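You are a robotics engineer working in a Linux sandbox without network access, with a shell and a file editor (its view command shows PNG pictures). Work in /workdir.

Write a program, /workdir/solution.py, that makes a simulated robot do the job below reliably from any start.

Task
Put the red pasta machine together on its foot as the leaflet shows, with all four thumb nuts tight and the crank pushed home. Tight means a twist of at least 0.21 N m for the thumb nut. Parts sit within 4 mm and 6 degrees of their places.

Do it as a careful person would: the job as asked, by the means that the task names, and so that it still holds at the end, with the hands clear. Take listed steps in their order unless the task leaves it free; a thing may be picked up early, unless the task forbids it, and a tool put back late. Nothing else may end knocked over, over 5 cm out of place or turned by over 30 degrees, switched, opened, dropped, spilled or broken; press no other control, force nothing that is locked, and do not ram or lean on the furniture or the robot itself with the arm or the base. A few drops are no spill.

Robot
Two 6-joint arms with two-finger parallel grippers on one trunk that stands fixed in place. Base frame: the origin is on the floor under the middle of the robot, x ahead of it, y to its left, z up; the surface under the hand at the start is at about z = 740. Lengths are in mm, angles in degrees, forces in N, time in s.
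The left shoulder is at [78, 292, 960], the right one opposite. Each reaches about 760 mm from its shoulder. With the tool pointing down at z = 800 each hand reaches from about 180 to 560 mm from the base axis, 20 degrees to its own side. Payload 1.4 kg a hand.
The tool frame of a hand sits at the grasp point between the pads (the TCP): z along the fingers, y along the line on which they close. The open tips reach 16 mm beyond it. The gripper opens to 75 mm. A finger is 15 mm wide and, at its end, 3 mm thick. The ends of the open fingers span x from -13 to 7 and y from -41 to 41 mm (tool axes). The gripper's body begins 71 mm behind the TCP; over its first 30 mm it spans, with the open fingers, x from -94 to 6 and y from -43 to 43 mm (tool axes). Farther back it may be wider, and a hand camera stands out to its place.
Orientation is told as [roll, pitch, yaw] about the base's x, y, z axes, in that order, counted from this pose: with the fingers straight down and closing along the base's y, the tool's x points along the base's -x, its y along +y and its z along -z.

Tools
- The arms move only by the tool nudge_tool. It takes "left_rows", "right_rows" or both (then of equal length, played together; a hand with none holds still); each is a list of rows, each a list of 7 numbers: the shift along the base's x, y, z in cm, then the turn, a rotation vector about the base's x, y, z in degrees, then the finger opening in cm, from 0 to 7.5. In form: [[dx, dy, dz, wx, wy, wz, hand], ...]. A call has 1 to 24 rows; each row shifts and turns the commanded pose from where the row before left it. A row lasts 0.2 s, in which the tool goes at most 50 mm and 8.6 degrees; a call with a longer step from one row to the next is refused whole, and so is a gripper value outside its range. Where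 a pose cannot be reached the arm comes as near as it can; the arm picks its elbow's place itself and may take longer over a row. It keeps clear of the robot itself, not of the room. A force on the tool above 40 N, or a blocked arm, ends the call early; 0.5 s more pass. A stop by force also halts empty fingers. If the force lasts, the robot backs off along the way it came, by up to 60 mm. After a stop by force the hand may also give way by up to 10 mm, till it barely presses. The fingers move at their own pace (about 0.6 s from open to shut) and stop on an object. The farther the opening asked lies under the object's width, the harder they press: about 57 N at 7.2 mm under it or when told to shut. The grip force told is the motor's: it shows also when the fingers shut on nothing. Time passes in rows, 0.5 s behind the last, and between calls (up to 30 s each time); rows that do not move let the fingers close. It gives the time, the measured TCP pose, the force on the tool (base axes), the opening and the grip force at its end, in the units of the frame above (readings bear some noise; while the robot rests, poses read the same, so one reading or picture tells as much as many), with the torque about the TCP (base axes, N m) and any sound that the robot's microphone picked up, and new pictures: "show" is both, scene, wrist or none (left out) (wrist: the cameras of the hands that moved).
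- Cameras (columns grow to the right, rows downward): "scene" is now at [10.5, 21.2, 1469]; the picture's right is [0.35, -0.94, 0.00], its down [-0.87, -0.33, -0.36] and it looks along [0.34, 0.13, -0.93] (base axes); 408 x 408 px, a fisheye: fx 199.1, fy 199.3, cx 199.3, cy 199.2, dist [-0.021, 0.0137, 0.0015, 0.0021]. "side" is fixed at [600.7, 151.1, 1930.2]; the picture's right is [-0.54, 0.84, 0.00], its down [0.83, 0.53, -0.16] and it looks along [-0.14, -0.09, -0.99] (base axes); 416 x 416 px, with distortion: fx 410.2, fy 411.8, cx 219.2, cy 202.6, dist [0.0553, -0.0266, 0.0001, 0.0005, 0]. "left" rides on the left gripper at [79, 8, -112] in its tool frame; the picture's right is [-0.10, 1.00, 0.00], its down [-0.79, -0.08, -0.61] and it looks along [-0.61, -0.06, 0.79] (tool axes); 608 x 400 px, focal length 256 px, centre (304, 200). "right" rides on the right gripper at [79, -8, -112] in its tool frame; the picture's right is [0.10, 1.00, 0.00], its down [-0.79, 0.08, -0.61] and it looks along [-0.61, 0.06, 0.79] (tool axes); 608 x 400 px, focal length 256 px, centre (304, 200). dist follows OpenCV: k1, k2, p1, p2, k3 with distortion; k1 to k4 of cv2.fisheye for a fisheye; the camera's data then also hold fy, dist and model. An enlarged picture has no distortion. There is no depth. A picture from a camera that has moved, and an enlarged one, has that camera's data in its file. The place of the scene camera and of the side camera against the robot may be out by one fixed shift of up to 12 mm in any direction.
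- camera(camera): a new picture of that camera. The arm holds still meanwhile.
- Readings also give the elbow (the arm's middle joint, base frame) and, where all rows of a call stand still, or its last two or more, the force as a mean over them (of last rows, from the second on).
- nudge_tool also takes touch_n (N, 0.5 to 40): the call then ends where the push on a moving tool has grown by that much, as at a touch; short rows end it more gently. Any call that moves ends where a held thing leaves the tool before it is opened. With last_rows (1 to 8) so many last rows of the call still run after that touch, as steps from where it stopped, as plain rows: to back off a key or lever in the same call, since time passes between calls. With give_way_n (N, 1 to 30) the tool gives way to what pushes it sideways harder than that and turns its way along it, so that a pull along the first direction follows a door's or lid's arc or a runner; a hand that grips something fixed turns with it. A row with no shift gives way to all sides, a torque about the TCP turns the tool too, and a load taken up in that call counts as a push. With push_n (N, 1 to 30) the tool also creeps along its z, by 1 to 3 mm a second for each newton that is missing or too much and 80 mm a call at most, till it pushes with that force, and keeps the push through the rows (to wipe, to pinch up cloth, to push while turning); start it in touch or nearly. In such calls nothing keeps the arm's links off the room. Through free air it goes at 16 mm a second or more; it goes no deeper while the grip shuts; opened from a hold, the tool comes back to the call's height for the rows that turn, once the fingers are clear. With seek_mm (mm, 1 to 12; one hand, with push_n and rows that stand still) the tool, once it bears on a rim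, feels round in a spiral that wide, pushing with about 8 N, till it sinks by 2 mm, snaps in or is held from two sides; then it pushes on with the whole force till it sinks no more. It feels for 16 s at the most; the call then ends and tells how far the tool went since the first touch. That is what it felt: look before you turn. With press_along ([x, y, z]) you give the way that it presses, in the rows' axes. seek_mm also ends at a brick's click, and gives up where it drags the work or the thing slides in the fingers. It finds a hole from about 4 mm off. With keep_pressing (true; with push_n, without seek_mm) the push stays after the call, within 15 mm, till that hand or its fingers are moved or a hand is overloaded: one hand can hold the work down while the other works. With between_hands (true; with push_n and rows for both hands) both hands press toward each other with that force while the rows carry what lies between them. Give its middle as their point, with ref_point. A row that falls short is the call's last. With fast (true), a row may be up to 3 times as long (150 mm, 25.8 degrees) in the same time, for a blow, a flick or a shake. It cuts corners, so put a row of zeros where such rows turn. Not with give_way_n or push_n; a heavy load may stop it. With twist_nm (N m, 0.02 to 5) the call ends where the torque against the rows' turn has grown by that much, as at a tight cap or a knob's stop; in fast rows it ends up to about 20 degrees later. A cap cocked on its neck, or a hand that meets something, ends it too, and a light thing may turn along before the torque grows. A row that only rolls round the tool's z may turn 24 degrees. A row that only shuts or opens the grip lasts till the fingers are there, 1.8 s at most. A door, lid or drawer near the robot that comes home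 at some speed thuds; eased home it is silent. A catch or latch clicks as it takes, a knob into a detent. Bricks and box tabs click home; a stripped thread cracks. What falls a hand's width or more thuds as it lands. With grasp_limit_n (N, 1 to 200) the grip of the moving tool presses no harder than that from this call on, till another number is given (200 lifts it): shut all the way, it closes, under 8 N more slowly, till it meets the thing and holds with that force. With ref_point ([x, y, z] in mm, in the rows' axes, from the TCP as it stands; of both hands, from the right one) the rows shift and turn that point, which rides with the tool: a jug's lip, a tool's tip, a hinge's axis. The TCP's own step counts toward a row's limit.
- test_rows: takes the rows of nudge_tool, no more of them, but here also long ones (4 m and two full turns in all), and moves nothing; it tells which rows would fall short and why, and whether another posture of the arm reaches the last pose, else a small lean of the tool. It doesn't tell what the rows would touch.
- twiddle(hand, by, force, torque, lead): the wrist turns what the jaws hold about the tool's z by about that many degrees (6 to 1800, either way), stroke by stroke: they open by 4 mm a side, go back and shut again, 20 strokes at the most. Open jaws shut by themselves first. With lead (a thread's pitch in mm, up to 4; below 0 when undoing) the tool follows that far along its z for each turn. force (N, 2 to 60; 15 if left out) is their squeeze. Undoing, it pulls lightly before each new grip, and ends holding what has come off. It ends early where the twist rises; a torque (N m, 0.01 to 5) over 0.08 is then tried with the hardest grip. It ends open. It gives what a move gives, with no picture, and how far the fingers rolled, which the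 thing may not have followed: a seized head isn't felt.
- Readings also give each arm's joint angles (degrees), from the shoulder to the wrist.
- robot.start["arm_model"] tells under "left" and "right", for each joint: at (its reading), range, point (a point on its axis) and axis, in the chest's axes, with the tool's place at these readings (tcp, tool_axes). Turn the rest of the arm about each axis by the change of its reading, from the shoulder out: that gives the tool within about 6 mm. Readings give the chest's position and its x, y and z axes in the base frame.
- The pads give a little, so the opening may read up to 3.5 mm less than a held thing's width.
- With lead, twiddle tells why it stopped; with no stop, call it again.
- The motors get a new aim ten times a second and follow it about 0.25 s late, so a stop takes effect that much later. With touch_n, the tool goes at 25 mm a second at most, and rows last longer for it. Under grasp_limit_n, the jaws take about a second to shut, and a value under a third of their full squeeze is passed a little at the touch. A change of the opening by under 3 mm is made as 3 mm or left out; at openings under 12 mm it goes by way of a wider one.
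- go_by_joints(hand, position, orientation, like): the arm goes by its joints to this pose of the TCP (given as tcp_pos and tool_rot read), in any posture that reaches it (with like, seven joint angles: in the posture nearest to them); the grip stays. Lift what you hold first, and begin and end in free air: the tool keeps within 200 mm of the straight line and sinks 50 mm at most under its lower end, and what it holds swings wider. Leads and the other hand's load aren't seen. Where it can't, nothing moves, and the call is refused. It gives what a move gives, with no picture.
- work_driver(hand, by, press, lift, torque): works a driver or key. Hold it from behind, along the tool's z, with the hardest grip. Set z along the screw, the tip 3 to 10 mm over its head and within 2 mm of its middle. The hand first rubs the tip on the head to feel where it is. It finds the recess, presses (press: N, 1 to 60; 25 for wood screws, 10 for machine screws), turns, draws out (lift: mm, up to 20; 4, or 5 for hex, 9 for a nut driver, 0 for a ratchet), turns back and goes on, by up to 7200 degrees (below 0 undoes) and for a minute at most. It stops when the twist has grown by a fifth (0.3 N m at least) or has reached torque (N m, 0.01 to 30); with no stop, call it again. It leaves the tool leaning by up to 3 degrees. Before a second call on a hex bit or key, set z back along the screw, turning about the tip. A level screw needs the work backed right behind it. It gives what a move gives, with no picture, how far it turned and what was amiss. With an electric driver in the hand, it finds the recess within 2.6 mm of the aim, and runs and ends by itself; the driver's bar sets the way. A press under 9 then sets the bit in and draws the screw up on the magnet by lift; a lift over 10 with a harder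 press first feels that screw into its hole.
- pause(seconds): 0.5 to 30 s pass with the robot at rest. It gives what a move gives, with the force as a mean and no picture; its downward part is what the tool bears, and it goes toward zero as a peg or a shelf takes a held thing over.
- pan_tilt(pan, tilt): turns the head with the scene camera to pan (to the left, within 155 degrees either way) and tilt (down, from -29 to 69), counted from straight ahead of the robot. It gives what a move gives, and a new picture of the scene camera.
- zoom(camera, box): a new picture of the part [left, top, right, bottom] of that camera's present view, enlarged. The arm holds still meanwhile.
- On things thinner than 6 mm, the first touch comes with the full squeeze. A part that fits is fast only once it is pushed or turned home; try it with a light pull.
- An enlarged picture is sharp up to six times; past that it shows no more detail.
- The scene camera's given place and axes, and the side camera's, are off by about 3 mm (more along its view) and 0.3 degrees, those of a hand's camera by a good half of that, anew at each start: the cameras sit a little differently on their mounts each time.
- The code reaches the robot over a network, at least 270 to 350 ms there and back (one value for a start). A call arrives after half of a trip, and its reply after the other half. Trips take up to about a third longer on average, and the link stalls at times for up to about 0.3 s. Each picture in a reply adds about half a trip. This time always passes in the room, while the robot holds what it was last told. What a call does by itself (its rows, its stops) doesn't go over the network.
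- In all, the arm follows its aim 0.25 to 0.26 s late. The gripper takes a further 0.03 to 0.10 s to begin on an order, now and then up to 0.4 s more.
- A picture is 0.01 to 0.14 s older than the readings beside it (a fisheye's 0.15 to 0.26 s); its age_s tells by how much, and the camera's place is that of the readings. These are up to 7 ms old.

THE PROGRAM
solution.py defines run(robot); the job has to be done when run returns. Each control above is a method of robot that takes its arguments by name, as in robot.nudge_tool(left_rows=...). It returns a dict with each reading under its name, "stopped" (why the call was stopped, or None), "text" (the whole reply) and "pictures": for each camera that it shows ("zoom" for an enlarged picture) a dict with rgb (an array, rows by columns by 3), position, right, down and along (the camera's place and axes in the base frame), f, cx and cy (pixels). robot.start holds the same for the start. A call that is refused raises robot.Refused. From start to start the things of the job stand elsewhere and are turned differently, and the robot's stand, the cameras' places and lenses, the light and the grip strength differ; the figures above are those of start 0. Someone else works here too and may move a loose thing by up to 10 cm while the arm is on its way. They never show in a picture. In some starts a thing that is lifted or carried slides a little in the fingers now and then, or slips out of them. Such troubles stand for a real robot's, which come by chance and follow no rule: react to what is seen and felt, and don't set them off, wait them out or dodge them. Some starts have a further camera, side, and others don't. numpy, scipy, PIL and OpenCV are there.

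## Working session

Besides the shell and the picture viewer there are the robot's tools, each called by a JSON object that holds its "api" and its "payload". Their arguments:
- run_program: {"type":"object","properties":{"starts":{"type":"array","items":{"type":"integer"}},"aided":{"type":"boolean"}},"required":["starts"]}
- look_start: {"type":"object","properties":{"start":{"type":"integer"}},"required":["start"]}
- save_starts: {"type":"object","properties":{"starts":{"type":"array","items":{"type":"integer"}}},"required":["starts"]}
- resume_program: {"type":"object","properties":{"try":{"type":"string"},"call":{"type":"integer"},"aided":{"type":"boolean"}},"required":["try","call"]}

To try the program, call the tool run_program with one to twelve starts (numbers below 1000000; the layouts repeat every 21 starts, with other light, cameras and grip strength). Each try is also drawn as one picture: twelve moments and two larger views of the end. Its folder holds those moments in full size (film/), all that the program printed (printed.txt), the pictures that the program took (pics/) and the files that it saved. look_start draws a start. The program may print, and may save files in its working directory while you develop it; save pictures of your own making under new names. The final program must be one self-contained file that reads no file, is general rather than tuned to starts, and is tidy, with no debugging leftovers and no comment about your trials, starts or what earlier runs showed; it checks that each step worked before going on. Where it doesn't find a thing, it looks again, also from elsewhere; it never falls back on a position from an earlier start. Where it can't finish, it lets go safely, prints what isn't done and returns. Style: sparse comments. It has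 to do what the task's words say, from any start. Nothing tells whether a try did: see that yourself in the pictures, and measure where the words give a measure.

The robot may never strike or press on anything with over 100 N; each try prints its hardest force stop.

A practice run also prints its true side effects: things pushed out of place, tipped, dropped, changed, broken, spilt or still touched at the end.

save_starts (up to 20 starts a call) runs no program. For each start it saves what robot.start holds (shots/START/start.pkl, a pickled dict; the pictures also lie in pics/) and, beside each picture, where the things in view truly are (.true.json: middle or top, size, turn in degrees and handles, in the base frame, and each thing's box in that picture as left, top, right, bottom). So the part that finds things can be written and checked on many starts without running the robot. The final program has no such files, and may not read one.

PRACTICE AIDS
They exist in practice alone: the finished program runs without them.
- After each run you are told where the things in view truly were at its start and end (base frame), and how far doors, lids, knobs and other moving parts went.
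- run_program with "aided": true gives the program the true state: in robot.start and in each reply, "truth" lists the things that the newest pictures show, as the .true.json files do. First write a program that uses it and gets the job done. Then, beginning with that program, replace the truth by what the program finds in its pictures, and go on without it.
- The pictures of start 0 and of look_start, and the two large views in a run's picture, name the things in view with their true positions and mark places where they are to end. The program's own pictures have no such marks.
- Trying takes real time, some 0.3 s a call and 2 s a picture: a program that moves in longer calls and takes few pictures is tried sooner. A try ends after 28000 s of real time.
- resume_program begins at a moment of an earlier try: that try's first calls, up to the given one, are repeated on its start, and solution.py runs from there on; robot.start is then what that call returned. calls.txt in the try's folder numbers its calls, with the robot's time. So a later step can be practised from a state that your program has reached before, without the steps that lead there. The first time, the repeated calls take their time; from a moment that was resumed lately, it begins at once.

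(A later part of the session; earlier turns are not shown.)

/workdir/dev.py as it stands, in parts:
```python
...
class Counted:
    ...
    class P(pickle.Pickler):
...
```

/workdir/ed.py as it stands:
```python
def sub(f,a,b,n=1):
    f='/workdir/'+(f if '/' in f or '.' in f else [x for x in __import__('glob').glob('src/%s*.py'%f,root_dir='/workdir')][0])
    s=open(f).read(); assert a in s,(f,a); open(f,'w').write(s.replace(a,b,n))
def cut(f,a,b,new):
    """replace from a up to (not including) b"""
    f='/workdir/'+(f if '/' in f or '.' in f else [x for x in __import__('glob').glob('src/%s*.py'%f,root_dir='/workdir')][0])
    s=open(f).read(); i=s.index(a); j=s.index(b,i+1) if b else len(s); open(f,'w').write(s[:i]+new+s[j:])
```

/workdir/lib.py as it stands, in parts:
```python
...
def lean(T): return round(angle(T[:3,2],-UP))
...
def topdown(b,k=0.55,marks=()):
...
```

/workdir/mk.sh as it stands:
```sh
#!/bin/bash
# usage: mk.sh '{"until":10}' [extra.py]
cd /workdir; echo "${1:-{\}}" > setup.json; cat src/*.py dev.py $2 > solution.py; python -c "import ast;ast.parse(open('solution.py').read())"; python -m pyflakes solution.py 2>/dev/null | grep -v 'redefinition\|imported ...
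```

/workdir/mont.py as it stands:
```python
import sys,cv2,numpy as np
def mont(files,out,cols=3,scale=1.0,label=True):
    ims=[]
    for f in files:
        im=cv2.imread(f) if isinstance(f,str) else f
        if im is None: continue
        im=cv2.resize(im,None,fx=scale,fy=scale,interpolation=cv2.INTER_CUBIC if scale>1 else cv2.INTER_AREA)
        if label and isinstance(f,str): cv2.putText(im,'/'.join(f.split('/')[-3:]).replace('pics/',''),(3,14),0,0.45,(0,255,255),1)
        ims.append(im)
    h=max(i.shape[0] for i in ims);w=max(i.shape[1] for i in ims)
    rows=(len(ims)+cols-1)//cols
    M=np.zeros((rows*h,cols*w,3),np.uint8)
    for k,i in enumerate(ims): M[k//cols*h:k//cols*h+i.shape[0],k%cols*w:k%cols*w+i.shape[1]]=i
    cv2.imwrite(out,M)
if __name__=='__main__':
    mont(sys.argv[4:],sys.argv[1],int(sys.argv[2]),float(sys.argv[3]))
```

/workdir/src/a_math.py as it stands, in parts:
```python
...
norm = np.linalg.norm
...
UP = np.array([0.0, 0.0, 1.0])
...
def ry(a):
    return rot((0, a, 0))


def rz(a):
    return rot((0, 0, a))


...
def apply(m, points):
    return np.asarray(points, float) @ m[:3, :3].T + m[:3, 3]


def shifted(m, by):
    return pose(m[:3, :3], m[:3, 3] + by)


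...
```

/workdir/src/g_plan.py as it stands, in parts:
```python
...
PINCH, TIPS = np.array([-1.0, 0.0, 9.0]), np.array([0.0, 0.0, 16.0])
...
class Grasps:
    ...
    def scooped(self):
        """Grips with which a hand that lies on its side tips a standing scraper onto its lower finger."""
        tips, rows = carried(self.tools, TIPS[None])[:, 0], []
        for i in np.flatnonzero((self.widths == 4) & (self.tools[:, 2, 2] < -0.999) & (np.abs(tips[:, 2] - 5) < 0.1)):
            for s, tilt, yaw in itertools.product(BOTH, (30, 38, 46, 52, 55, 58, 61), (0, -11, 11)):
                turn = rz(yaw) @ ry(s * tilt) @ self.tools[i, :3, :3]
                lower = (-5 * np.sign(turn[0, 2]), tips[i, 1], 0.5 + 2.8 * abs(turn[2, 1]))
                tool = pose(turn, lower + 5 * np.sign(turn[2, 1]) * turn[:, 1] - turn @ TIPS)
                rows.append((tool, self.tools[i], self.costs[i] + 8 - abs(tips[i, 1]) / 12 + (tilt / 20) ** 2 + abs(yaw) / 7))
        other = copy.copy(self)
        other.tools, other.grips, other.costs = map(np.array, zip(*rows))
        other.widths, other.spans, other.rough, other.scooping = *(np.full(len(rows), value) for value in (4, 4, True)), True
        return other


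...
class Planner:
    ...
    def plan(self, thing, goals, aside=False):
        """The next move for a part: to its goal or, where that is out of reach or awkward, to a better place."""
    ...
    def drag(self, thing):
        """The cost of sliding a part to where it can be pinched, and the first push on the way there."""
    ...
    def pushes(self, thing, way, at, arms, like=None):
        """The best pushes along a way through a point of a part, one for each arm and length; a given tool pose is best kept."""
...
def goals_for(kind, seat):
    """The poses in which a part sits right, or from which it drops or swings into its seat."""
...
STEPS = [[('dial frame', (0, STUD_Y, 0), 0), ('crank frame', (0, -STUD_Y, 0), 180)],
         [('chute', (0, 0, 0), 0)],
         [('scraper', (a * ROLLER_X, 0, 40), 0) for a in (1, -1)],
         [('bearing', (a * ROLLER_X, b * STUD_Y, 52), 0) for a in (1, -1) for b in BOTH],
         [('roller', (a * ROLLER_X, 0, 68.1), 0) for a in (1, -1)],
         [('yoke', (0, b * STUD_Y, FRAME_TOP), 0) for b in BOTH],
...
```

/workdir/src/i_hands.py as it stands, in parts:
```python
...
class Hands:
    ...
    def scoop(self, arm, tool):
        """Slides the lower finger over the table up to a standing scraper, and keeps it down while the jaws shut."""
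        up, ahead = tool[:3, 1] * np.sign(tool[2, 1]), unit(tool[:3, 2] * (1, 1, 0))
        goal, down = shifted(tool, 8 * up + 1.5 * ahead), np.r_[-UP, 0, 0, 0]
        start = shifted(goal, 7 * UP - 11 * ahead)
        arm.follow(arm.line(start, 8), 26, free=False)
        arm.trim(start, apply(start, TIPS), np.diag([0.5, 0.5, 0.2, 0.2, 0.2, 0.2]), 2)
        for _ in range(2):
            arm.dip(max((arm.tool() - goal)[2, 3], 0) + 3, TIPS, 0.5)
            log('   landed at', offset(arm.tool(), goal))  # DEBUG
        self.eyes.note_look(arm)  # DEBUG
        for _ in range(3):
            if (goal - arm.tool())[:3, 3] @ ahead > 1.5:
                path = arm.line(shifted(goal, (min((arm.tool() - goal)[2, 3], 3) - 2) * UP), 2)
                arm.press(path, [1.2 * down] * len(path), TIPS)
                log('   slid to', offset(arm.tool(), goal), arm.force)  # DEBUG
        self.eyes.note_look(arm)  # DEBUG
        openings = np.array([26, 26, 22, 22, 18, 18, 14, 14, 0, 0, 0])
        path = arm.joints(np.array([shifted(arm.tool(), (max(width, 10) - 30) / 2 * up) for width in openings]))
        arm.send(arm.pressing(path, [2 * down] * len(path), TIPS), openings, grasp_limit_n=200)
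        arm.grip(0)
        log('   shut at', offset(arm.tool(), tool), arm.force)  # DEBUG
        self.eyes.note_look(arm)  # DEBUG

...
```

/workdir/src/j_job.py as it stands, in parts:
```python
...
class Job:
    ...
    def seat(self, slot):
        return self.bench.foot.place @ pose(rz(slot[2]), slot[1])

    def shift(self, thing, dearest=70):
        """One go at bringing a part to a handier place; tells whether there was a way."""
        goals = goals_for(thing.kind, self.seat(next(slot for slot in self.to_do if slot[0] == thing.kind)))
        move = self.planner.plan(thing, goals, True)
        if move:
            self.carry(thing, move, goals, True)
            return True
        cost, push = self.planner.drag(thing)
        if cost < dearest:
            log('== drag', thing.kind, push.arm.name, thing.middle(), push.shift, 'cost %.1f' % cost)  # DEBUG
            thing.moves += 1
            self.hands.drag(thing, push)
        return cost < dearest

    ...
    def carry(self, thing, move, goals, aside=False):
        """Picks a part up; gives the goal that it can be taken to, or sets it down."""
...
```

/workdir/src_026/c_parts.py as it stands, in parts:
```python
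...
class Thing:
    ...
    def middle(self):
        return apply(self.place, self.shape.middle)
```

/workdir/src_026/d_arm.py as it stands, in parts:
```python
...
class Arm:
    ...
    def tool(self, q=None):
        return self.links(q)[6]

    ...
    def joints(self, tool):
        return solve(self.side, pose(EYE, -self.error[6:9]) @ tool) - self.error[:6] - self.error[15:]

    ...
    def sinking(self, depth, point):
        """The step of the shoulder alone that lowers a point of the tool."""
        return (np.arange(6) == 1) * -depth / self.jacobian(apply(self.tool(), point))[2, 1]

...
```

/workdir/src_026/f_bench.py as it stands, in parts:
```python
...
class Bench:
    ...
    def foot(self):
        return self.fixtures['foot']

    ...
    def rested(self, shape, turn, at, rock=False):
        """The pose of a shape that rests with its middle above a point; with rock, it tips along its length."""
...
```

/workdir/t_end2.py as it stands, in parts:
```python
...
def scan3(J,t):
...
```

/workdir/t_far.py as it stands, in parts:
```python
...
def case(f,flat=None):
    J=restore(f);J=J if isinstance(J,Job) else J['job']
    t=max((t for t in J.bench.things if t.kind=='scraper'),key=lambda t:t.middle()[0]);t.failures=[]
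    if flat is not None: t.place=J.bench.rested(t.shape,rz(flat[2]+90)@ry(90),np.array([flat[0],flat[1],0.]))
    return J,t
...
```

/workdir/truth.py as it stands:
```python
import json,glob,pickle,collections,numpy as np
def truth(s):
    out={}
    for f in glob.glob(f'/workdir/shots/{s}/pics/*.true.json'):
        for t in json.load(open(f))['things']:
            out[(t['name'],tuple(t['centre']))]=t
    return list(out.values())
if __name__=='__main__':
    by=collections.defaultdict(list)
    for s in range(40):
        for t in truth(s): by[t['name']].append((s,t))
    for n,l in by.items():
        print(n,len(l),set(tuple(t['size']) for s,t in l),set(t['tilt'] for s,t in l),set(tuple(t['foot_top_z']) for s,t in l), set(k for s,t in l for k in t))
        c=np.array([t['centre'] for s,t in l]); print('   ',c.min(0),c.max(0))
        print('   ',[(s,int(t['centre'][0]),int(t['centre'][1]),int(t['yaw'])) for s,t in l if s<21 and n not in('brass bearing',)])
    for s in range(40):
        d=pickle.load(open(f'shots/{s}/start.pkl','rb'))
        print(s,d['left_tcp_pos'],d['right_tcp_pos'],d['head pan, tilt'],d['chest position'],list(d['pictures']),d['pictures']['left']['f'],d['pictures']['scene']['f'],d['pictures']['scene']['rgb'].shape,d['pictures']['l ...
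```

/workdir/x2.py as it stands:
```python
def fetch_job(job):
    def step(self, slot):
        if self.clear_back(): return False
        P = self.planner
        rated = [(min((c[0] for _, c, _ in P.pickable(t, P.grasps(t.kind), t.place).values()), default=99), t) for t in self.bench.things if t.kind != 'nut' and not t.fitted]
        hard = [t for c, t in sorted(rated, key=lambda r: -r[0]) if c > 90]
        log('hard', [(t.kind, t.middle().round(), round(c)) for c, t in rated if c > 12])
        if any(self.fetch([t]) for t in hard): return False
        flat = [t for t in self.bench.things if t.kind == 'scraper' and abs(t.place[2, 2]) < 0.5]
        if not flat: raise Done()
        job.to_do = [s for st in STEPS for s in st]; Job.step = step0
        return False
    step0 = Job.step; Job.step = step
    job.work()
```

```bash
cd /workdir; cat t_far.py; echo ----; cat t_ho.py; echo ----; cat t_end2.py; echo; grep -n "==\|TROUBLE" runs/027_start39/log.txt | cut -c1-200; grep -n "== scraper" runs/027_start26/log.txt | cut -c1-200; ls runs/027_start39; grep -n "FINGER =" -A4 src/*.py
```

```text
from lib import *
import lib
def case(f,flat=None):
    J=restore(f);J=J if isinstance(J,Job) else J['job']
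    t=max((t for t in J.bench.things if t.kind=='scraper'),key=lambda t:t.middle()[0]);t.failures=[]
    if flat is not None: t.place=J.bench.rested(t.shape,rz(flat[2]+90)@ry(90),np.array([flat[0],flat[1],0.]))
    return J,t
def scan(J,t,leaf=True,elbow=27):
    b,P=J.bench,J.planner
    keep=dict(b.fixtures); things=b.things; b.things=[t]+[x for x in things if x.fitted]
    if not leaf: del b.fixtures['leaflet']
    out=[]
    for arm in J.arms:
        end=min((apply(t.place,(0,s*70,7.5)) for s in BOTH),key=lambda p:norm(p[:2]-(60,300*arm.side)))
        head=np.degrees(np.arctan2(end[1]-300*arm.side,end[0]-60))
        tools=[];par=[]
        for hy in range(-40,41,10):
          for L in range(20,76,4):
            for roll in range(0,360,10):
              R=rz(head+hy)@ry(-L)@DOWN@rz(roll)
              T=pose(R,end-R@PINCH);w=18
              low=finger_centres(T[None],np.array([w]))[0][:,2].min()-1.5
              T=shifted(T,(TABLE_Z+0.5-low)*UP);tools.append(T);par.append((hy,L,roll))
        tools=np.array(tools);par=np.array(par)
        q,c=P.strain(arm,tools,20*UP,elbow,2);i=np.flatnonzero(np.isfinite(c))
        if len(i):
            room=P.arm_clearance(arm,q[i],[18],[t],6)
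            for k,r in zip(i,room):
                y=tools[k][:3,1];tilt=np.degrees(np.arcsin(abs(y[2])));yaw=90-np.degrees(np.arccos(abs(unit(y*(1,1,0))@t.place[:3,1])))
                if r>-3: out.append((round(tilt),round(yaw),arm.name,par[k].tolist(),round(q[k,2]),float(round(r,1))))
    b.fixtures=keep;b.things=things
    print('dist',norm(end[:2]-(60,300*arm.side)).round(),len(out))
    for lim in (45,52,60):
        print(lim,sorted([o for o in out if o[0]<=lim],key=lambda o:o[1])[:7])
if __name__=='__main__':
    J,t=case('runs/025_start39/ck_0011.pk');scan(J,t);scan(J,t,False)
    J,t=case('runs/025_start26/ck_0072.pk',(752,-155,-51));print(t.place[:3,1]);scan(J,t)
----
from t_far import *
import time
for f in ('runs/025_start39/ck_0011.pk','runs/025_start26/ck_0011.pk','runs/026_start30/ck_0011.pk'):
    J,t=case(f);goals=goals_for('scraper',J.seat(STEPS[2][0]));t0=time.time()
    m=J.planner.plan(t,goals,True)
    if m is None: print(None);continue
    T=t.place@m.tool
    print(m.arm.name,'%.1f'%m.cost,m.scooping,m.gap,'lean',lean(T),T[:3,1],apply(m.grip,PINCH),apply(m.tool,[TIPS+(0,5,0),TIPS-(0,5,0)]),m.arm.joints(T),'%.0fs'%(time.time()-t0))
J=restore('runs/025_start42/ck_0276.pk');J=J if isinstance(J,Job) else J['job']
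b,P=J.bench,J.planner
t=[t for t in b.things if t.kind=='scraper' and not t.fitted][0]
goals=goals_for('scraper',J.seat(J.to_do[0]))
for x,y,yaw in ((330,-20,0),(330,-20,180),(330,100,30),(330,100,210),(623,-376,30),(623,-376,210),(623,-376,100)):
    t.place=b.rested(t.shape,rz(yaw)@ry(90),np.array([x,y,0.]));t.failures=[];t.moves=0;t0=time.time()
    m=P.plan(t,goals)
    if not m: print(x,y,yaw,None);continue
    a=m.arm;o=[x for x in J.arms if x is not a][0];a.held=t;a.in_hand=inv(m.grip);a.q=PARK;o.q=PARK;a.carry()
    print(x,y,yaw,a.name,'cost %.1f'%m.cost,apply(m.grip,PINCH),'%.0fs'%(time.time()-t0),end=' | ')
    try:
        q,mv=P.handover(a,o);a.q=q;a.carry();T=t.place@mv.tool
        print('%.1f'%mv.cost,q.round(),o.joints(T).round(),apply(mv.tool,PINCH),t.place[:3,1],'%.0fs'%(time.time()-t0),len(P.route(o,o.joints(shifted(T,HOVER*way_out(T))),22)),'%.0fs'%(time.time()-t0))
    except Trouble as e: print(e)
    a.held=None
----
from t_far import *
exec(open('t_end.py').read().split("for f in")[0].split('from t_far import *')[1])
def scan3(J,t):
    P=J.planner
    for arm in J.arms:
        tools=[];par=[]
        for y in range(-76,77,19):
          for yaw in range(-30,31,10):
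            for L in range(40,66,2):
              for s in BOTH:
                for flip in (90,-90):
                  R=t.place[:3,:3]@rz(90-90*s+yaw)@ry(-L)@DOWN@rz(flip)
                  T=pose(R,apply(t.place,(0,y,10))-R@TIPS)
                  low=finger_centres(T[None],np.array([18]))[0][:,2].min()-1.5
                  tools.append(shifted(T,(TABLE_Z-low)*UP));par.append((L,yaw,y,flip))
        tools=np.array(tools);par=np.array(par)
        q,c=P.strain(arm,tools,25*UP,28,2.5);i=np.flatnonzero(np.isfinite(c))
        if len(i):
            room=P.arm_clearance(arm,q[i],[18],[t],6)
            print(arm.name,sorted([(*par[k].tolist(),round(q[k,2]),round(r)) for k,r in zip(i,room) if r>0],key=lambda o:o[0]+abs(o[1])/3)[:10])
for f in ('runs/025_start39/ck_0011.pk','runs/025_start26/ck_0011.pk'):
    J,t=case(f);J.bench.things=[x for x in J.bench.things if x is t or norm(x.middle()-t.middle())>240];scan2(J,t);scan3(J,t)
m=moves('026_start39');print(len(m),type(m[0]),m[0].keys() if isinstance(m[0],dict) else [type(x) for x in m[0]])

4:  11    10 == scraper right from [741.37   1.48 747.48] to [ 355. -500.  740.] cost 41.3 final 0 rough 1 gap 3 lean 61 0 slant [-61.   6. -10.] pinch [  0. -20.  12.] [1. 0. 0.]
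23:  34    66 TROUBLE missed the scraper
25:  34    66 == scraper right from [751.38  -4.21 748.87] to [ 355. -500.  740.] cost 48.6 final 0 rough 1 gap 3 lean 62 0 slant [-61.   6. -10.] pinch [ 0.  0. 12.] [1. 0. 0.]
30:  37    70 TROUBLE the scraper is not as it seemed
33:  37    70 == crank frame right from [ 741.56 -161.22  770.94] to [ 324.8 -497.   740. ] cost 14.2 final 0 rough 0 gap 9 lean 45 45 slant [0. 0. 0.] pinch [-30.   0.  47.] [0. 1. 0.]
4:  11    11 == scraper right from [ 741.38 -161.96  747.49] to [ 330. -475.  740.] cost 25.8 final 0 rough 1 gap 3 lean 46 0 slant [-46.   0.   0.] pinch [ 0. 66. 12.] [1. 0. 0.]
46:  58   108 == scraper right from [ 314.5  -450.63  740.87] to [ 312.5 -450.   742. ] cost 31.8 final 0 rough 1 gap 9 lean 2 0 slant [0. 0. 0.] pinch [ -6.  -64.    7.5] [0. 0. 1.]
calls.txt
ck_0011.pk
ck_0034.pk
ck_0037.pk
ck_0055.pk
cks.txt
film
film.png
log.txt
moves.pk
n
pics
printed.txt
solution.py
truth.pk
src/c_parts.py:93:FINGER = np.array([(16, -6, 0, 2.8), (-5, -25, 0.7, 7.3), (-38, -65, 1.9, 18.5), (-64, -94, 2.8, 28)])
src/c_parts.py-94-FINGER_EDGE = 6.0
src/c_parts.py-95-FINGERS = {s: Shape([Piece([(x, s * y, z) for z, far, *faces in pair for x in (FINGER_EDGE, far) for y in faces], BLACK)
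src/c_parts.py-96-                     for pair in zip(FINGER, FINGER[1:])], step=1.5) for s in BOTH}
src/c_parts.py-97-TRUNK = Shape([box((-110, 166), (-460, 460), (780, 848), BLACK), box((-110, 112), (-460, 460), (848, 900), BLACK),
```

```bash
cd /workdir; cat src/d_arm.py
```

```text
# ---------------------------------------------------------------- kinematics

SIDES = {'left': 1, 'right': -1}
DOWN = np.diag([-1.0, 1.0, -1.0])
TOOL = pose(DOWN, (-44, 0, -166.3))
JOINT_LOW = np.array([-148.0, -88, 22, -87, 3, -118])
JOINT_HIGH = np.array([173.0, 118, 174, 87, 177, 118])
ROW_UNITS = np.array([10.0, 10, 10, 1, 1, 1])
STIFFNESS = np.radians([80.0, 80, 80, 10, 10, 10])
LINK_WEIGHTS = [(1, (0, 0, 132), 13.7), (2, (122, 0, 55), 9.8), (3, (0, 0, -40), 4.4), (4, (0, 0, 0), 3.9),
                (6, (-30, 0, -110), 6.9)]


def hinge(axis, degrees, at):
    a = np.radians(degrees)
    i, j = (axis + 1) % 3, (axis + 2) % 3
    m = np.tile(pose(EYE, at), np.shape(a) + (1, 1))
    m[..., i, i] = m[..., j, j] = np.cos(a)
    m[..., j, i], m[..., i, j] = np.sin(a), -np.sin(a)
    return m


def chain(side, q):
    """The frames of the six links and of the tool, for one posture or an array of them."""
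    q = np.moveaxis(np.asarray(q, float), -1, 0)
    steps = [hinge(2, -side * q[0], (60, 300 * side, 960)), hinge(1, q[1], (20, 0, 0)), hinge(1, q[2] - 90, (0, 0, 264)),
             hinge(1, q[3] - 90, (245, 0, 60)), hinge(0, side * (q[4] - 90), (0, 0, -74)),
             hinge(2, side * q[5], (0, 0, 0)), TOOL]
    return list(itertools.accumulate(steps, np.matmul))


def solve(side, tool):
    """Joint angles for one tool pose or an array of them; nan out of reach."""
    flange = tool @ inv(TOOL)
    x, y, z = np.moveaxis(flange[..., :3, 3] - (60, 300 * side, 960), -1, 0)
    heading = np.degrees(np.arctan2(y, x))
    m = hinge(2, -heading, (0, 0, 0)) @ flange
    pitch = np.arctan2(m[..., 0, 2], m[..., 2, 2])
    roll, yaw = np.arcsin(np.clip(-m[..., 1, 2], -1, 1)), np.arctan2(m[..., 1, 0], m[..., 1, 1])
    out, up = np.hypot(x, y) - 20 + 74 * np.sin(pitch), z + 74 * np.cos(pitch)
    upper, fore = 264, np.hypot(245, 60)
    with np.errstate(invalid='ignore'):
        bend = np.arccos((out ** 2 + up ** 2 - upper ** 2 - fore ** 2) / (2 * upper * fore))
    shoulder = np.arctan2(out, up) - np.arctan2(fore * np.sin(bend), upper + fore * np.cos(bend))
    elbow = bend + np.arctan2(60, 245)
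    return np.stack([-side * heading, *np.degrees([shoulder, elbow, pitch + np.pi - shoulder - elbow]),
                     90 + side * np.degrees(roll), side * np.degrees(yaw)], -1)


def jacobian(side, q, point):
    """The twist of a point that rides with the tool, per degree of each joint."""
    links = chain(side, q)
    axes = np.array([m[:3, k] * s for m, k, s in zip(links, (2, 1, 1, 1, 0, 2), (-side, 1, 1, 1, side, side))])
    return np.c_[np.radians(np.cross(axes, point - np.array([m[:3, 3] for m in links[:6]]))), axes].T


def refined(side, q, sigma, tool):
    """Joint angles from a guess that is good to sigma, and a reading of the tool's pose."""
    scale = 1 / np.repeat((0.08, 0.04), 3)
    slope, miss = jacobian(side, q, tool[:3, 3]) * scale[:, None], offset(tool, chain(side, q)[6]) * scale
    return q + np.linalg.solve(slope.T @ slope + np.eye(6) / sigma ** 2, slope.T @ miss)


def torques(side, q, point, wrench):
    return np.degrees(jacobian(side, q, point)[:3].T @ wrench[:3]) / 1000 + jacobian(side, q, point)[3:].T @ wrench[3:]


def slack(q):
    """How many degrees the nearest joint has left; negative out of reach."""
    return np.nan_to_num(np.minimum(q - JOINT_LOW, JOINT_HIGH - q).min(-1), nan=-99)


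def paced(path):
    """Waypoints along a path of postures, as far apart as the joints go briskly in a row, and closer at its ends."""
    gone = np.cumsum(np.abs(np.diff(path, axis=0, prepend=path[:1]) / (8, 9, 14, 16, 20, 22)).max(1))
    count = int(gone[-1]) + 1
    return np.array([np.interp(np.r_[np.arange(count) + 0.5, count] / count * gone[-1], gone, joint) for joint in path.T]).T


def picture_place(picture):
    u, _, v = np.linalg.svd(np.array([picture['right'], picture['down'], picture['along']], float).T)
    return pose(u @ v, picture['position'])


# ---------------------------------------------------------------- an arm

class Trouble(Exception):
    """A step did not work out."""


class Slipped(Trouble):
    """A part has left the hand."""


class Arm:
    """Moves one arm against its friction and keeps track of how far its readings are from the truth."""

    # The error holds: joint offsets, shift of the base, twist of the camera, passing joint errors (play and flex).
    ERROR_SIGMAS = np.r_[1.5, 2.5, 2.5, 2.5, 1.5, 1.5, 8, 8, 5, 2, 2, 2, 0.25, 0.25, 0.25, [0.15] * 6]
    LEAST_STEP = np.array([0.06, 0.15, 0.35, 0.1, 0.06, 0.08])
    STEP_NOISE = np.array([0.08, 0.2, 0.45, 0.14, 0.08, 0.1])

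    def __init__(self, robot, name):
        self.robot, self.name, self.side = robot, name, SIDES[name]
        self.error, self.error_cov = np.zeros(21), np.diag(self.ERROR_SIGMAS ** 2)
        self.command = self.read_tool(robot.start)
        self.lens = View(robot.start['pictures'][name], picture_place(robot.start['pictures'][name]))
        self.mount = inv(self.command) @ self.lens.place
        self.q = solve(self.side, self.command)
        self.width = self.opening = min(75.0, robot.start[name + '_gripper_width'])
        self.bias, self.extra_band = np.array([0, -0.2, -0.15, -0.1, 0, 0]), np.zeros(6)
        self.pulse_leads = {way: np.zeros(6) for way in BOTH}
        self.held = self.in_hand = self.last_seen = self.as_taken = None
        self.weight, self.force, self.torque, self.calls = 0.0, np.zeros(3), np.zeros(3), 0
        self.parked, self.adrift = False, True

    def read_tool(self, reply):
        turn = Rotation.from_euler('xyz', reply[self.name + '_tool_rot'], degrees=True).as_matrix()
        return pose(turn @ DOWN, reply[self.name + '_tcp_pos'])

    def links(self, q=None, error=None):
        q, error = self.q if q is None else q, self.error if error is None else error
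        shift = pose(EYE, error[6:9])
        return [shift @ m for m in chain(self.side, q + error[:6] + error[15:])]

    def tool(self, q=None):
        return self.links(q)[6]

    def camera(self, q=None, error=None):
        error = self.error if error is None else error
        return self.links(q, error)[6] @ nudged(self.mount, error[9:15])

    def joints(self, tool):
        return solve(self.side, pose(EYE, -self.error[6:9]) @ tool) - self.error[:6] - self.error[15:]

    def jacobian(self, point, q=None):
        q = self.q if q is None else q
        return jacobian(self.side, q + self.error[:6], point - self.error[6:9])

    def note_joints(self, q):
        moved = np.abs(q - self.q)
        fade = np.r_[np.ones(15), np.exp(-moved.max() / 25) * np.ones(6)]
        noise = np.r_[np.zeros(15), 0.15 ** 2 * (1 - fade[15:] ** 2) + 0.1 ** 2 * np.minimum(moved / 0.5, 1) + 0.02 ** 2]
        self.error = self.error * fade
        self.error_cov = self.error_cov * np.outer(fade, fade) + np.diag(noise)
        self.q = q
        self.carry()

    def carry(self):
        if self.held:
            self.held.place = self.tool() @ self.in_hand

    def sensitivity(self, place_of, point):
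        """How each part of the error moves a point that rides with place_of(error)."""
        now = place_of(self.error)
        return lever(point - now[:3, 3]) @ np.array([offset(place_of(self.error + 0.01 * e), now) / 0.01 for e in np.eye(21)]).T

    def doubt(self, point):
        """The covariance of the camera's place, told at a point."""
        slope = self.sensitivity(lambda error: self.camera(error=error), point)
        return slope @ self.error_cov @ slope.T

    def learn(self, place_of, seen, point, information, floor=(0.3, 0.1)):
        """Takes in that place_of(error) was measured as seen; information holds for a twist about point."""
        information = np.linalg.solve(np.eye(6) + information * np.repeat(floor, 3) ** 2, information)
        prior = self.error
        for _ in range(3):
            slope, motion = self.sensitivity(place_of, point), seen @ inv(place_of(self.error))
            gain = self.error_cov @ slope.T @ np.linalg.solve(information @ slope @ self.error_cov @ slope.T + np.eye(6), information)
            self.error = prior + gain @ (twist_at(motion, point) + slope @ (self.error - prior))
        self.error_cov = self.error_cov - gain @ slope @ self.error_cov
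        self.error_cov = (self.error_cov + self.error_cov.T) / 2
        self.carry()

    def band(self, q):
        """How far a joint's aim has to lead before it moves."""
        links = chain(self.side, q)
        load = sum(w * norm((apply(links[k], at) - links[1][:3, 3])[:2]) for k, at, w in LINK_WEIGHTS) / 1000
        return np.array([0.45, 0.17 * (load + 0.3 * self.weight), 1.0, 1.3, 1.02, 0.97]) + self.extra_band

    def rest_aim(self, q, wrench=None, point=(0, 0, 0)):
        """The aim that holds the arm and its load at q, exerting a wrench (N, N m) at a point of the tool."""
        tool = chain(self.side, q)[6]
        lead = 0 if wrench is None else torques(self.side, q, apply(tool, point), wrench)
        if self.held:
            middle = apply(tool @ self.in_hand, self.held.shape.middle)
            lead = lead + torques(self.side, q, middle, np.r_[self.weight * UP, 0, 0, 0])
        return q + self.bias + lead / STIFFNESS

    def send(self, aims, openings=None, **options):
        """Plays joint aims, one a row, cut into rows that the robot takes."""
        rows, ends, last, pace = [], [], self.command, 3 if options.get('fast') else 1
        for i, aim in enumerate(aims):
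            self.opening = float(np.clip(self.opening if openings is None else openings[i], 0, 75))
            goal = chain(self.side, np.clip(aim, JOINT_LOW, JOINT_HIGH))[6]
            step = offset(goal, last)
            for left in range(int(max(norm(step[:3]) / 49, norm(step[3:]) / 8.4) / pace) + 1, 0, -1):
                row = (offset(goal, last) / left / ROW_UNITS).round(2) * (i == 0 or np.any(aim != aims[i - 1]))
                last = nudged(last, row * ROW_UNITS)
                rows.append([*map(float, row), round(self.opening / 10, 2)])
                ends.append(last)
        self.calls += 1
        self.parked = False
        for i in range(0, len(rows), 24):
            reply = self.robot.nudge_tool(**{self.name + '_rows': rows[i:i + 24]}, **options)
            self.take(reply, ends[i:i + 24][-1])
            if reply['stopped']:
                raise (Slipped if 'left the tool' in reply['stopped'] else Trouble)(reply['stopped'])
            if 'out of reach' in reply['text']:
                self.command = self.read_tool(reply)
                self.reset_command()
                raise Trouble('out of reach')

    def take(self, reply, command):
        tool = self.read_tool(reply)
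        self.command, self.adrift = (tool, True) if reply['stopped'] else (command, self.adrift)
        self.width, self.force = reply[self.name + '_gripper_width'], np.array(reply[self.name + '_contact_force'])
        self.torque = np.array(reply[self.name + '_wrist_torque'])
        self.note_joints(refined(self.side, np.delete(reply[self.name + '_joint angles'], 2), 0.04, tool))

    def reset_command(self):
        """Rows are relative, so their errors add up and a stop leaves the command unknown: an absolute move sets it anew."""
        q = np.clip(self.rest_aim(self.q), JOINT_LOW + 1, JOINT_HIGH - 1)
        tool, self.calls = chain(self.side, q)[6], 0
        angles = Rotation.from_matrix(tool[:3, :3] @ DOWN).as_euler('xyz', degrees=True)
        q0 = self.q  # DEBUG
        try:
            self.take(self.robot.go_by_joints(hand=self.name, position=tool[:3, 3].tolist(), orientation=angles.tolist(),
                                              like=np.insert(q, 2, 0).tolist()), tool)
            self.adrift = False
            log('   reset moved', self.q - q0)  # DEBUG
        except self.robot.Refused:
            pass

    def leads(self, path, least):
        """For each waypoint, the way that each joint is being driven: -1, 0 or 1."""
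        reached, way, ways = self.q.copy(), np.zeros(6), []
        for i, q in enumerate(path):
            ahead = path[min(i + 2, len(path) - 1)] - reached
            turning = (np.abs(ahead) > least) & (np.sign(ahead) == np.sign(q - reached))
            way = np.where(turning, np.sign(ahead), way)
            reached = np.where((q - reached) * way > 0, q, reached)
            ways.append(way)
        return np.array(ways)

    def follow(self, path, opening=None, free=True):
        """Runs through joint waypoints, one a row. In free air it learns from where the joints come to rest."""
        start, ways = self.q, self.leads(path, self.LEAST_STEP)
        aims = [self.rest_aim(q) + way * self.band(q) for q, way in zip(path, ways)]
        aims += aims[-1:] * 2 + [self.rest_aim(path[-1])]
        self.send(aims, None if opening is None else [opening] * len(aims))
        if free:
            short = np.clip(path[-1] - self.q, -1.2, 1.2)
            driven = (ways[-1] != 0) & ((np.abs(self.q - start) > 0.25) | (short * ways[-1] > 0.3))
            self.bias = np.clip(self.bias + 0.25 * short * driven, -1.2, 1.2)
            self.extra_band = np.clip(self.extra_band + 0.1 * short * ways[-1] * driven, -0.5, 1.2)

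    def stride(self, legs, lead=0.0, **options):
        """Runs briskly through legs of joint waypoints, each of which begins by setting the fingers."""
        path, openings = [self.q], [self.opening]
        for waypoints, opening in legs:
            path += [path[-1], *waypoints, waypoints[-1]]
            openings += [opening] * (len(waypoints) + 2)
        aims = [self.rest_aim(q) + way * self.band(q) for q, way in zip(path, self.leads(path, self.LEAST_STEP))]
        aims = aims[:-2] + [aims[-1] + lead] * 2 + [self.rest_aim(path[-1])]
        self.send(aims, openings + openings[-1:], fast=True, **options)

    def pressing(self, path, wrenches, point):
        """The aims for joint waypoints in contact. Small moves are left to the shoulder and to the wrenches."""
        shoulder = np.arange(6) == 1
        ways = self.leads(path, np.where(shoulder, 0.15, 0.8))
        ways *= shoulder | (np.abs(np.diff([self.q, *path], axis=0)) > 0.03)
        return [self.rest_aim(q, w, point) + way * self.band(q) for q, w, way in zip(path, wrenches, ways)]

    def press(self, path, wrenches, point):
        aims = self.pressing(path, wrenches, point)
        self.send(aims + aims[-1:] + [self.rest_aim(path[-1])])

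    def pulse(self, step, free=True):
        """Steps some joints a little, while their friction holds the others."""
        start, way = self.q, np.sign(step)
        rest = self.rest_aim(start + step)
        self.send([rest + way * self.band(start) + sum((way == w) * self.pulse_leads[w] for w in BOTH)] * 3 + [rest])
        short = np.clip(start + step - self.q, -1, 1) + 0.15 * way * (np.abs(self.q - start) < 0.05)
        log('     pulse', step, 'got', self.q - start)  # DEBUG
        for w in BOTH if free else ():
            self.pulse_leads[w] = np.clip(self.pulse_leads[w] + 0.75 * short * (way == w), -1.5, 1.5)

    def sinking(self, depth, point):
        """The step of the shoulder alone that lowers a point of the tool."""
        return (np.arange(6) == 1) * -depth / self.jacobian(apply(self.tool(), point))[2, 1]

    def dip(self, depth, point, push):
        """Makes such a step with the wrist braced by a push."""
        step = self.sinking(depth, point)
        braced = self.rest_aim(self.q + step, np.r_[-push * UP, 0, 0, 0], point)
        lead = np.sign(step) * self.band(self.q) + (step != 0) * self.pulse_leads[1]
        self.send([braced + lead] * 3 + [self.rest_aim(self.q + step)])

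    def correction(self, goal, point, weights, later=()):
        """The joint steps that best take the tool to a goal at a point, and the weighted miss without them.

        The joints named in later make their step afterwards, till the tool is there."""
        miss, slope = weights @ twist_at(goal @ inv(self.tool()), point), weights @ self.jacobian(point)
        noise, options = norm(slope, axis=0) * self.STEP_NOISE, []
        noise[list(later)] = 0
        for used in itertools.product(*[(True,) if j in later else (False, True) for j in range(6)]):
            used = np.array(used)
            part = slope * used
            step = np.linalg.solve(part.T @ part + np.diag(0.05 * noise ** 2 + 1e-6), part.T @ miss)
            options.append((np.hypot(norm(miss - part @ step), norm(noise[used] * np.hypot(1, step[used] / 2))), step * used))
        return min(options, key=lambda o: o[0])[1], options[0][0]

    def trim(self, goal, point, weights, pulses=3):
        for _ in range(pulses):
            step, miss = self.correction(goal, point, weights)
            if miss < 1 or not step.any():
                break
            self.pulse(step)

    def sweep(self, a, b, stride=40.0):
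        """Joint waypoints from a to b, at most a stride apart at the tool."""
        tools = chain(self.side, np.linspace(a, b, 9))[6]
        steps = np.array([offset(m, n) for m, n in zip(tools[1:], tools)])
        count = int(8 * max(norm(steps[:, :3], axis=1).max(), 5.5 * norm(steps[:, 3:], axis=1).max()) / stride) + 1
        return list(np.linspace(a, b, count + 1)[1:])

    def line(self, goal, stride=15.0):
        """Joint waypoints along the straight line to a tool pose."""
        start = self.tool()
        step = offset(goal, start)
        count = int(max(norm(step[:3]), 4 * norm(step[3:])) / stride) + 1
        path = self.joints(np.array([nudged(start, step * (i + 1) / count) for i in range(count)]))
        if slack(path[-1]) < -1:
            raise Trouble('out of reach')
        return list(path if np.isfinite(path).all() else np.linspace(self.q, path[-1], count + 1)[1:])

    def grip(self, opening, force=200):
        self.send([self.rest_aim(self.q)] * 2, [opening] * 2, grasp_limit_n=force)

    def gripper(self, tool=None, width=None):
        tool, width = self.tool() if tool is None else tool, self.width if width is None else width
        return [(FINGERS[s], tool @ pose(EYE, (0, s * width / 2, 0))) for s in BOTH] + [(RAIL, tool)]
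```

```bash
cd /workdir; export OMP_NUM_THREADS=1 OPENBLAS_NUM_THREADS=1; cat lib.py | head -60; cat > t_f18.py <<'E'
from t_far import *
import time
J,t=case('runs/027_start39/ck_0055.pk');P=J.planner
print(t.place.round(2),[ (x.kind,x.middle().round()) for x in J.bench.things if norm(x.middle()-t.middle())<260], J.bench.foot.place[:3,3], {k:v.middle().round() for k,v in J.bench.fixtures.items()},J.bench.walls)
for a in range(0,360,15):
    for y in (0,-64,64):
        ps=P.pushes(t,rz(a)@X,t.shape.middle+y*Y,J.arms)
        if ps: print(a,y,[(p.arm.name,round(p.cost),round(norm(p.shift)),round(lean(p.tool))) for p in ps])
topdown(J,'v/b.png') if 0 else None
E
python t_f18.py 2>&1 | tail -40
```

```text
import glob,pickle,sys,time,os
exec(''.join(open(f).read() for f in sorted(glob.glob('/workdir/src/*.py'))))
np.set_printoptions(precision=2,suppress=True,linewidth=200)
from truth import truth
from mont import mont
def load(p):
    d=pickle.load(open(p+'.pkl','rb'));d['rgb']=cv2.imread(p+'.png')[:,:,::-1].copy();return d
NAMES={'dial side frame':'dial frame','crank side frame':'crank frame','dough chute':'chute','steel roller':'roller','brass bearing':'bearing','thumb nut':'nut'}
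def true_things(s):
    out=[]
    for t in truth(s):
        k=NAMES.get(t['name'],t['name']);R=rz(t['yaw']+(270 if k=='crank frame' else 90))
        if k=='crank':R=R@ry(-90)
        m=SHAPES[k].middle.copy()
        if 'frame' in k:m[1]=6
        th=Thing(k,pose(R,np.array(t['centre'])-R@m));th.tilt=t['tilt'];out.append(th)
    return out
def draw(v,bodies,screens=(),k=1,im=None,col=(255,255,0)):
    if im is None: im=cv2.resize(v.rgb[:,:,::-1],None,fx=k,fy=k,interpolation=cv2.INTER_CUBIC)
    for p in v.edges(bodies,screens)[1]: cv2.circle(im,tuple(((p+.5)*k*8-4).astype(int)),5,col,-1,cv2.LINE_AA,3)
    return im
class FakeRobot:
    def __init__(s,n): s.start=pickle.load(open(f'/workdir/shots/{n}/start.pkl','rb'))
KNOWN={}
def world(s):
    T,F,table,walls=pickle.load(open(f'/workdir/sv/{s}.world','rb'));b=Bench();b.things=[Thing(k,p) for k,p in T];b.fixtures={k:Thing(k,p) for k,p in F.items()};b.table,b.walls=table,walls
    r=FakeRobot(s);P=Planner(b,[Arm(r,h) for h in SIDES]);P.known=KNOWN;return b,P
def lean(T): return round(angle(T[:3,2],-UP))
def named():
    d = {('shape', k): v for k, v in SHAPES.items()}; d.update({('finger', k): v for k, v in FINGERS.items()}); d['rail', 0] = RAIL
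    d.update({('class', k): v for k, v in globals().items() if isinstance(v, type)}); return d
def restore(path, robot=None):
    d = named(); d['robot', 0] = robot; d['none', 0] = None; d['dict', 0] = {}
    class U(pickle.Unpickler):
        def persistent_load(s, k): return d[k]
    return U(open(path, 'rb')).load()
def zoomfile(run,n):
    calls=[l.split() for l in open(f'{run}/calls.txt')];zs=[int(c[0]) for c in calls if c[-1]=='zoom'];fs=sorted(glob.glob(f'{run}/pics/*_zoom.png'),key=lambda f:int(os.path.basename(f).split('_')[0]))
    return fs[zs.index(n)-(len(zs)-len(fs))]
def noted(path):
    d=restore(path);run=os.path.dirname(os.path.dirname(path));n=int(os.path.basename(path)[:4])
    d['view']=View(dict(rgb=cv2.imread(zoomfile(run,n))[:,:,::-1].copy(),f=d['f'],cx=d['centre'][0]+.5,cy=d['centre'][1]+.5),d['place']);return d
def log(*a): print(*a)
def topdown(b,k=0.55,marks=()):
    im=np.full((int(680*k),int(1300*k),3),40,np.uint8)
    px=lambda p: np.int32(np.c_[(650-p[:,1])*k,(880-p[:,0])*k])
    pl,h=b.table; cv2.fillConvexPoly(im,px(apply(pl,[(h[0],h[1],0),(h[0],-h[1],0),(-h[0],-h[1],0),(-h[0],h[1],0)])),(80,110,80))
    col={RED:(40,40,200),BRASS:(30,190,230),BLUE:(255,90,30),BLACK:(0,0,0),WOOD:(90,140,190),PALE:(210,210,210),MIRROR:(210,210,210)}
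    for sh,pl in b.bodies():
        for p in sorted(sh.pieces,key=lambda p:apply(pl,p.corners)[:,2].max()): cv2.fillConvexPoly(im,cv2.convexHull(px(apply(pl,p.corners))),col[p.material])
    for s in (1,-1): cv2.circle(im,tuple(px(np.array([[60,300*s]]))[0].tolist()),int(680*k),(150,150,0),1)
    for m in marks: cv2.circle(im,tuple(px(np.array([m]))[0].tolist()),14,(255,0,255),1)
    return im
def moves(run):
    out=[];f=open(f'/workdir/runs/{run}/moves.pk','rb')
    while True:
        try: out.append(pickle.load(f))
        except EOFError: return out
def scatter(x,y,c,title,xr,yr,cr=(40,120),w=250,h=230):
    im=np.full((h,w,3),255,np.uint8);px=lambda a,b:(int((a-xr[0])/(xr[1]-xr[0])*w),int(h-(b-yr[0])/(yr[1]-yr[0])*h))
[[  0.02  -0.32   0.95 762.76]
 [ -0.     0.95   0.32  11.11]
 [ -1.    -0.01   0.02 741.42]
 [  0.     0.     0.     1.  ]] [('dial frame', array([574., 173., 771.])), ('scraper', array([770.,  14., 742.])), ('nut', array([ 636., -150.,  748.]))] [518.32   1.55 788.  ] {'foot': array([518.,   2., 816.]), 'leaflet': array([743., 328., 871.]), 'rack': array([ 412., -256.,  745.])} [(array([ 1., -0.,  0.]), np.float64(848.4563570527283)), (array([0., 1., 0.]), np.float64(578.1154612552868))]
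```

```bash
cd /workdir; export OMP_NUM_THREADS=1 OPENBLAS_NUM_THREADS=1; cat > t_f18.py <<'E'
from t_far import *
exec(open('t_end2.py').read().split("for f in")[0].split("[1])\n")[1])
J,t=case('runs/027_start39/ck_0011.pk');P=J.planner
print(t.place.round(2),[ (x.kind,x.middle().round()) for x in J.bench.things if norm(x.middle()-t.middle())<300])
cv2.imwrite('v/b.png',topdown(J.bench,0.8))
scan3(J,t)
J.bench.things=[t];scan3(J,t)
for flat in (None,(733,-1,18),(770,14,18)):
  J,t=case('runs/027_start39/ck_0011.pk');P=J.planner;J.bench.things=[t]
  if flat: t.place=J.bench.rested(t.shape,t.place[:3,:3]@ry(90),np.array([*flat[:2],0.]))
  print('flat',flat)
  for a in range(0,360,15):
    for y in (0,-64,64):
        ps=P.pushes(t,rz(a)@X,t.shape.middle+y*Y,J.arms)
        if ps: print(a,y,[(p.arm.name,round(p.cost),round(norm(p.shift)),round(lean(p.tool))) for p in ps])
E
python t_f18.py 2>&1 | tail -40 | cut -c1-330
```

```text
Traceback (most recent call last):
  File "/workdir/t_f18.py", line 2, in <module>
    exec(open('t_end2.py').read().split("for f in")[0].split("[1])\n")[1])
         ~~~~~~~~~~~~~~~~~~~~~~~~~~~~~~~~~~~~~~~~~~~~~~~~~~~~~~~~~~~~~^^^
IndexError: list index out of range
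```

View /workdir/v/b.png

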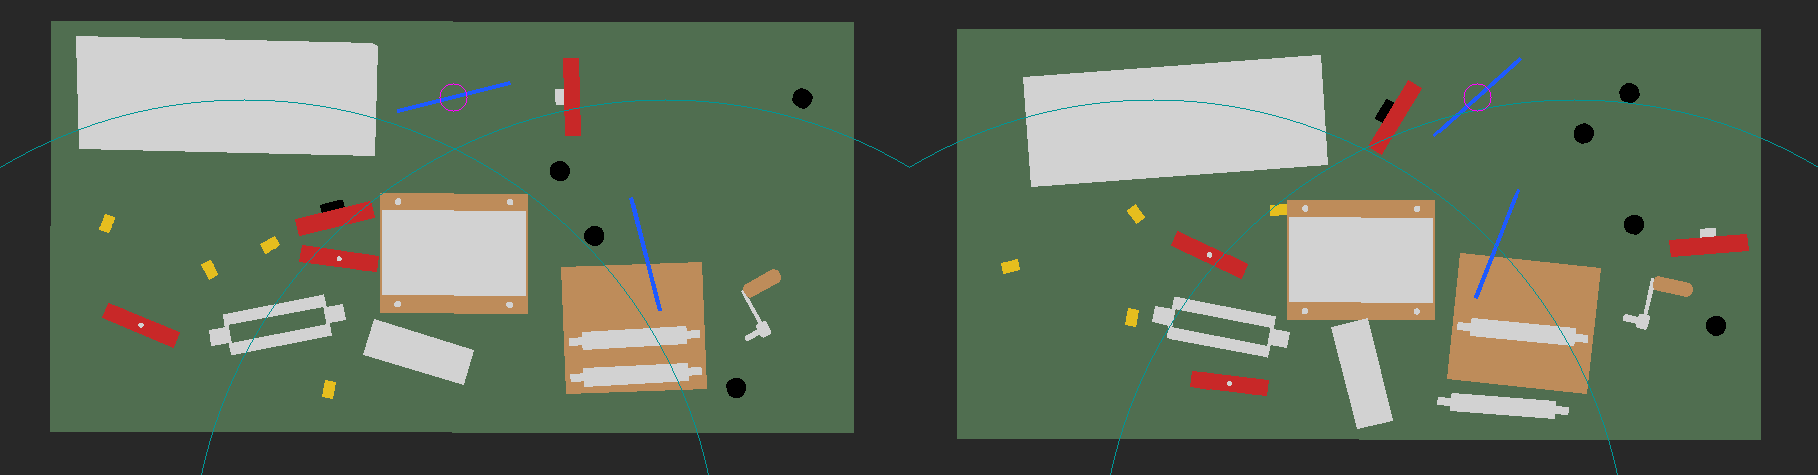

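```bash
cd /workdir; export OMP_NUM_THREADS=1 OPENBLAS_NUM_THREADS=1; python - <<'E'
s=open('t_end2.py').read(); a=s.index('def scan3'); b=s.index('for f in (')
t=open('t_f18.py').read().split('\n'); t[1]=s[a:b]; open('t_f18.py','w').write('\n'.join(t))
E
python t_f18.py 2>&1 | tail -40 | cut -c1-330; grep -n "leaflet" src/*.py | cut -c1-250
```

```text
[[  0.97  -0.24  -0.   741.38]
 [  0.24   0.97  -0.     1.49]
 [  0.     0.     1.   739.98]
 [  0.     0.     0.     1.  ]] [('dial frame', array([574., 173., 771.])), ('yoke', array([510., 166., 760.])), ('crank frame', array([ 742., -161.,  771.])), ('scraper', array([741.,   1., 747.])), ('nut', array([ 543., -199.,  748.])), ('nut', array([ 636., -150.,  748.]))]
left []
right [(62, 0, -38, 90, 45, 0), (56, 20, -76, -90, 41, 1), (60, 10, -19, 90, 31, 2), (54, 30, -76, -90, 31, 2), (54, 30, -57, -90, 30, 2), (58, 20, -76, -90, 44, 2), (62, 10, -19, 90, 35, 2), (56, 30, -76, -90, 36, 2), (56, 30, -57, -90, 35, 2), (60, 20, -76, -90, 47, 2)]
left []
right [(54, 0, -76, 90, 31, 2), (54, 0, -57, 90, 30, 2), (52, -10, -76, 90, 30, 2), (56, 0, -76, 90, 36, 2), (56, 0, -57, 90, 36, 2), (54, -10, -76, 90, 36, 2), (58, 0, -76, 90, 40, 2), (58, 0, -57, 90, 40, 2), (56, -10, -76, 90, 41, 2), (60, 0, -76, 90, 43, 2)]
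flat None
150 -64 [('right', 12, 15, 69), ('right', 14, 30, 66)]
165 -64 [('right', 14, 15, 60), ('right', 16, 30, 60), ('right', 20, 50, 58)]
180 -64 [('right', 15, 15, 62), ('right', 17, 30, 58), ('right', 22, 50, 60)]
195 -64 [('right', 16, 15, 61), ('right', 18, 30, 61), ('right', 21, 50, 61)]
210 -64 [('right', 16, 15, 62), ('right', 17, 30, 62), ('right', 21, 50, 59), ('right', 29, 70, 64)]
225 -64 [('right', 17, 15, 63), ('right', 19, 30, 60), ('right', 23, 50, 62), ('right', 26, 70, 59)]
240 -64 [('right', 16, 15, 65), ('right', 18, 30, 65), ('right', 25, 50, 60), ('right', 56, 70, 61)]
flat (733, -1, 18)
150 -64 [('right', 16, 15, 64), ('right', 25, 30, 62)]
165 -64 [('right', 14, 15, 56), ('right', 27, 30, 56), ('right', 31, 50, 56)]
180 -64 [('right', 14, 15, 62), ('right', 16, 30, 58), ('right', 24, 50, 55)]
195 -64 [('right', 16, 15, 61), ('right', 18, 30, 61), ('right', 21, 50, 58)]
210 -64 [('right', 16, 15, 59), ('right', 21, 30, 61), ('right', 25, 50, 58), ('right', 28, 70, 58)]
225 -64 [('right', 17, 15, 61), ('right', 25, 30, 59), ('right', 33, 50, 56)]
240 -64 [('right', 19, 15, 61)]
flat (770, 14, 18)
src/a_math.py:1:"""Puts the red pasta machine together as the leaflet shows (mm, degrees, N)."""
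src/c_parts.py:71:    'leaflet': Shape([prism([(0, 0), (152, 264), (156, 264), (156, 0)], (-211.5, 211.5), 1, PALE)], step=6),
src/f_bench.py:241:        for kind, yaws in (('leaflet', np.arange(-20, 21, 2)), ('rack', np.arange(-45, 46, 3))):
src/f_bench.py:243:            self.find_fixture(view, kind, self.table[0][:3, 3] + (200 * (kind == 'leaflet'), 0, 0), 450, yaws)
src/g_plan.py:571:# ---------------------------------------------------------------- the leaflet's steps
src/j_job.py:104:        """One go at a step of the leaflet; tells whether it is done."""
```

```bash
cd /workdir; export OMP_NUM_THREADS=1 OPENBLAS_NUM_THREADS=1; python - <<'E'
from ed import *
sub('i_',"""        path = arm.joints(np.array([shifted(arm.tool(), (max(width, 10) - 30) / 2 * up) for width in openings]))
""","""        path = [arm.q + arm.sinking((30 - max(width, 10)) / 2 * up[2], TIPS) for width in openings]
""")
sub('i_',"8 * up + 1.5 * ahead","8 * up + 2.5 * ahead")
sub('i_',"7 * UP - 11 * ahead","7 * UP - 12 * ahead")
sub('g_',"(tilt / 20) ** 2 + abs(yaw) / 7))","(tilt / 20) ** 2 + abs(yaw) / 7 + 40 * (tilt > 56)))")
sub('j_',"""        if move:
            self.carry(thing, move, goals, True)""","""        if move and move.cost < dearest:
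            self.carry(thing, move, goals, True)""")
E
cat > t_f18.py <<'E'
from t_far import *
J,t=case('runs/027_start39/ck_0011.pk');P=J.planner
goals=goals_for('scraper',J.seat(STEPS[2][0]))
for k in range(2):
    m=P.plan(t,goals,True);T=t.place@m.tool
    print(m.arm.name,'%.1f'%m.cost,m.scooping,m.gap,'lean',lean(T),T[:3,1],apply(m.grip,PINCH),m.arm.joints(T));print(P.drag(t)[0])
    J.bench.things=[x for x in J.bench.things if x.kind!='crank frame']
E
python t_f18.py; grep -h "cost [0-9.]* final" runs/02[45]*/log.txt | sed -E 's/.*cost ([0-9.]+).*/\1/' | sort -n | tail -8
```

```text
right 81.3 True 3.0 lean 61 [0.44 0.2  0.88] [  0. -20.  12.] [17.46 89.76 34.8  -5.41 83.33 86.31]
104.9906088409381
right 34.9 True 3.0 lean 55 [0.56 0.14 0.82] [  0. -66.  12.] [15.81 86.72 35.89  2.34 91.41 91.02]
83.65109036283178
21.7
21.9
23.8
25.2
25.7
26.4
29.4
36.3
```

```bash
cd /workdir; ./mk.sh '{"secs":200,"troubles":3,"call_fn":"fetch_job","looks":1}' x2.py
```

```text
(no output)
```

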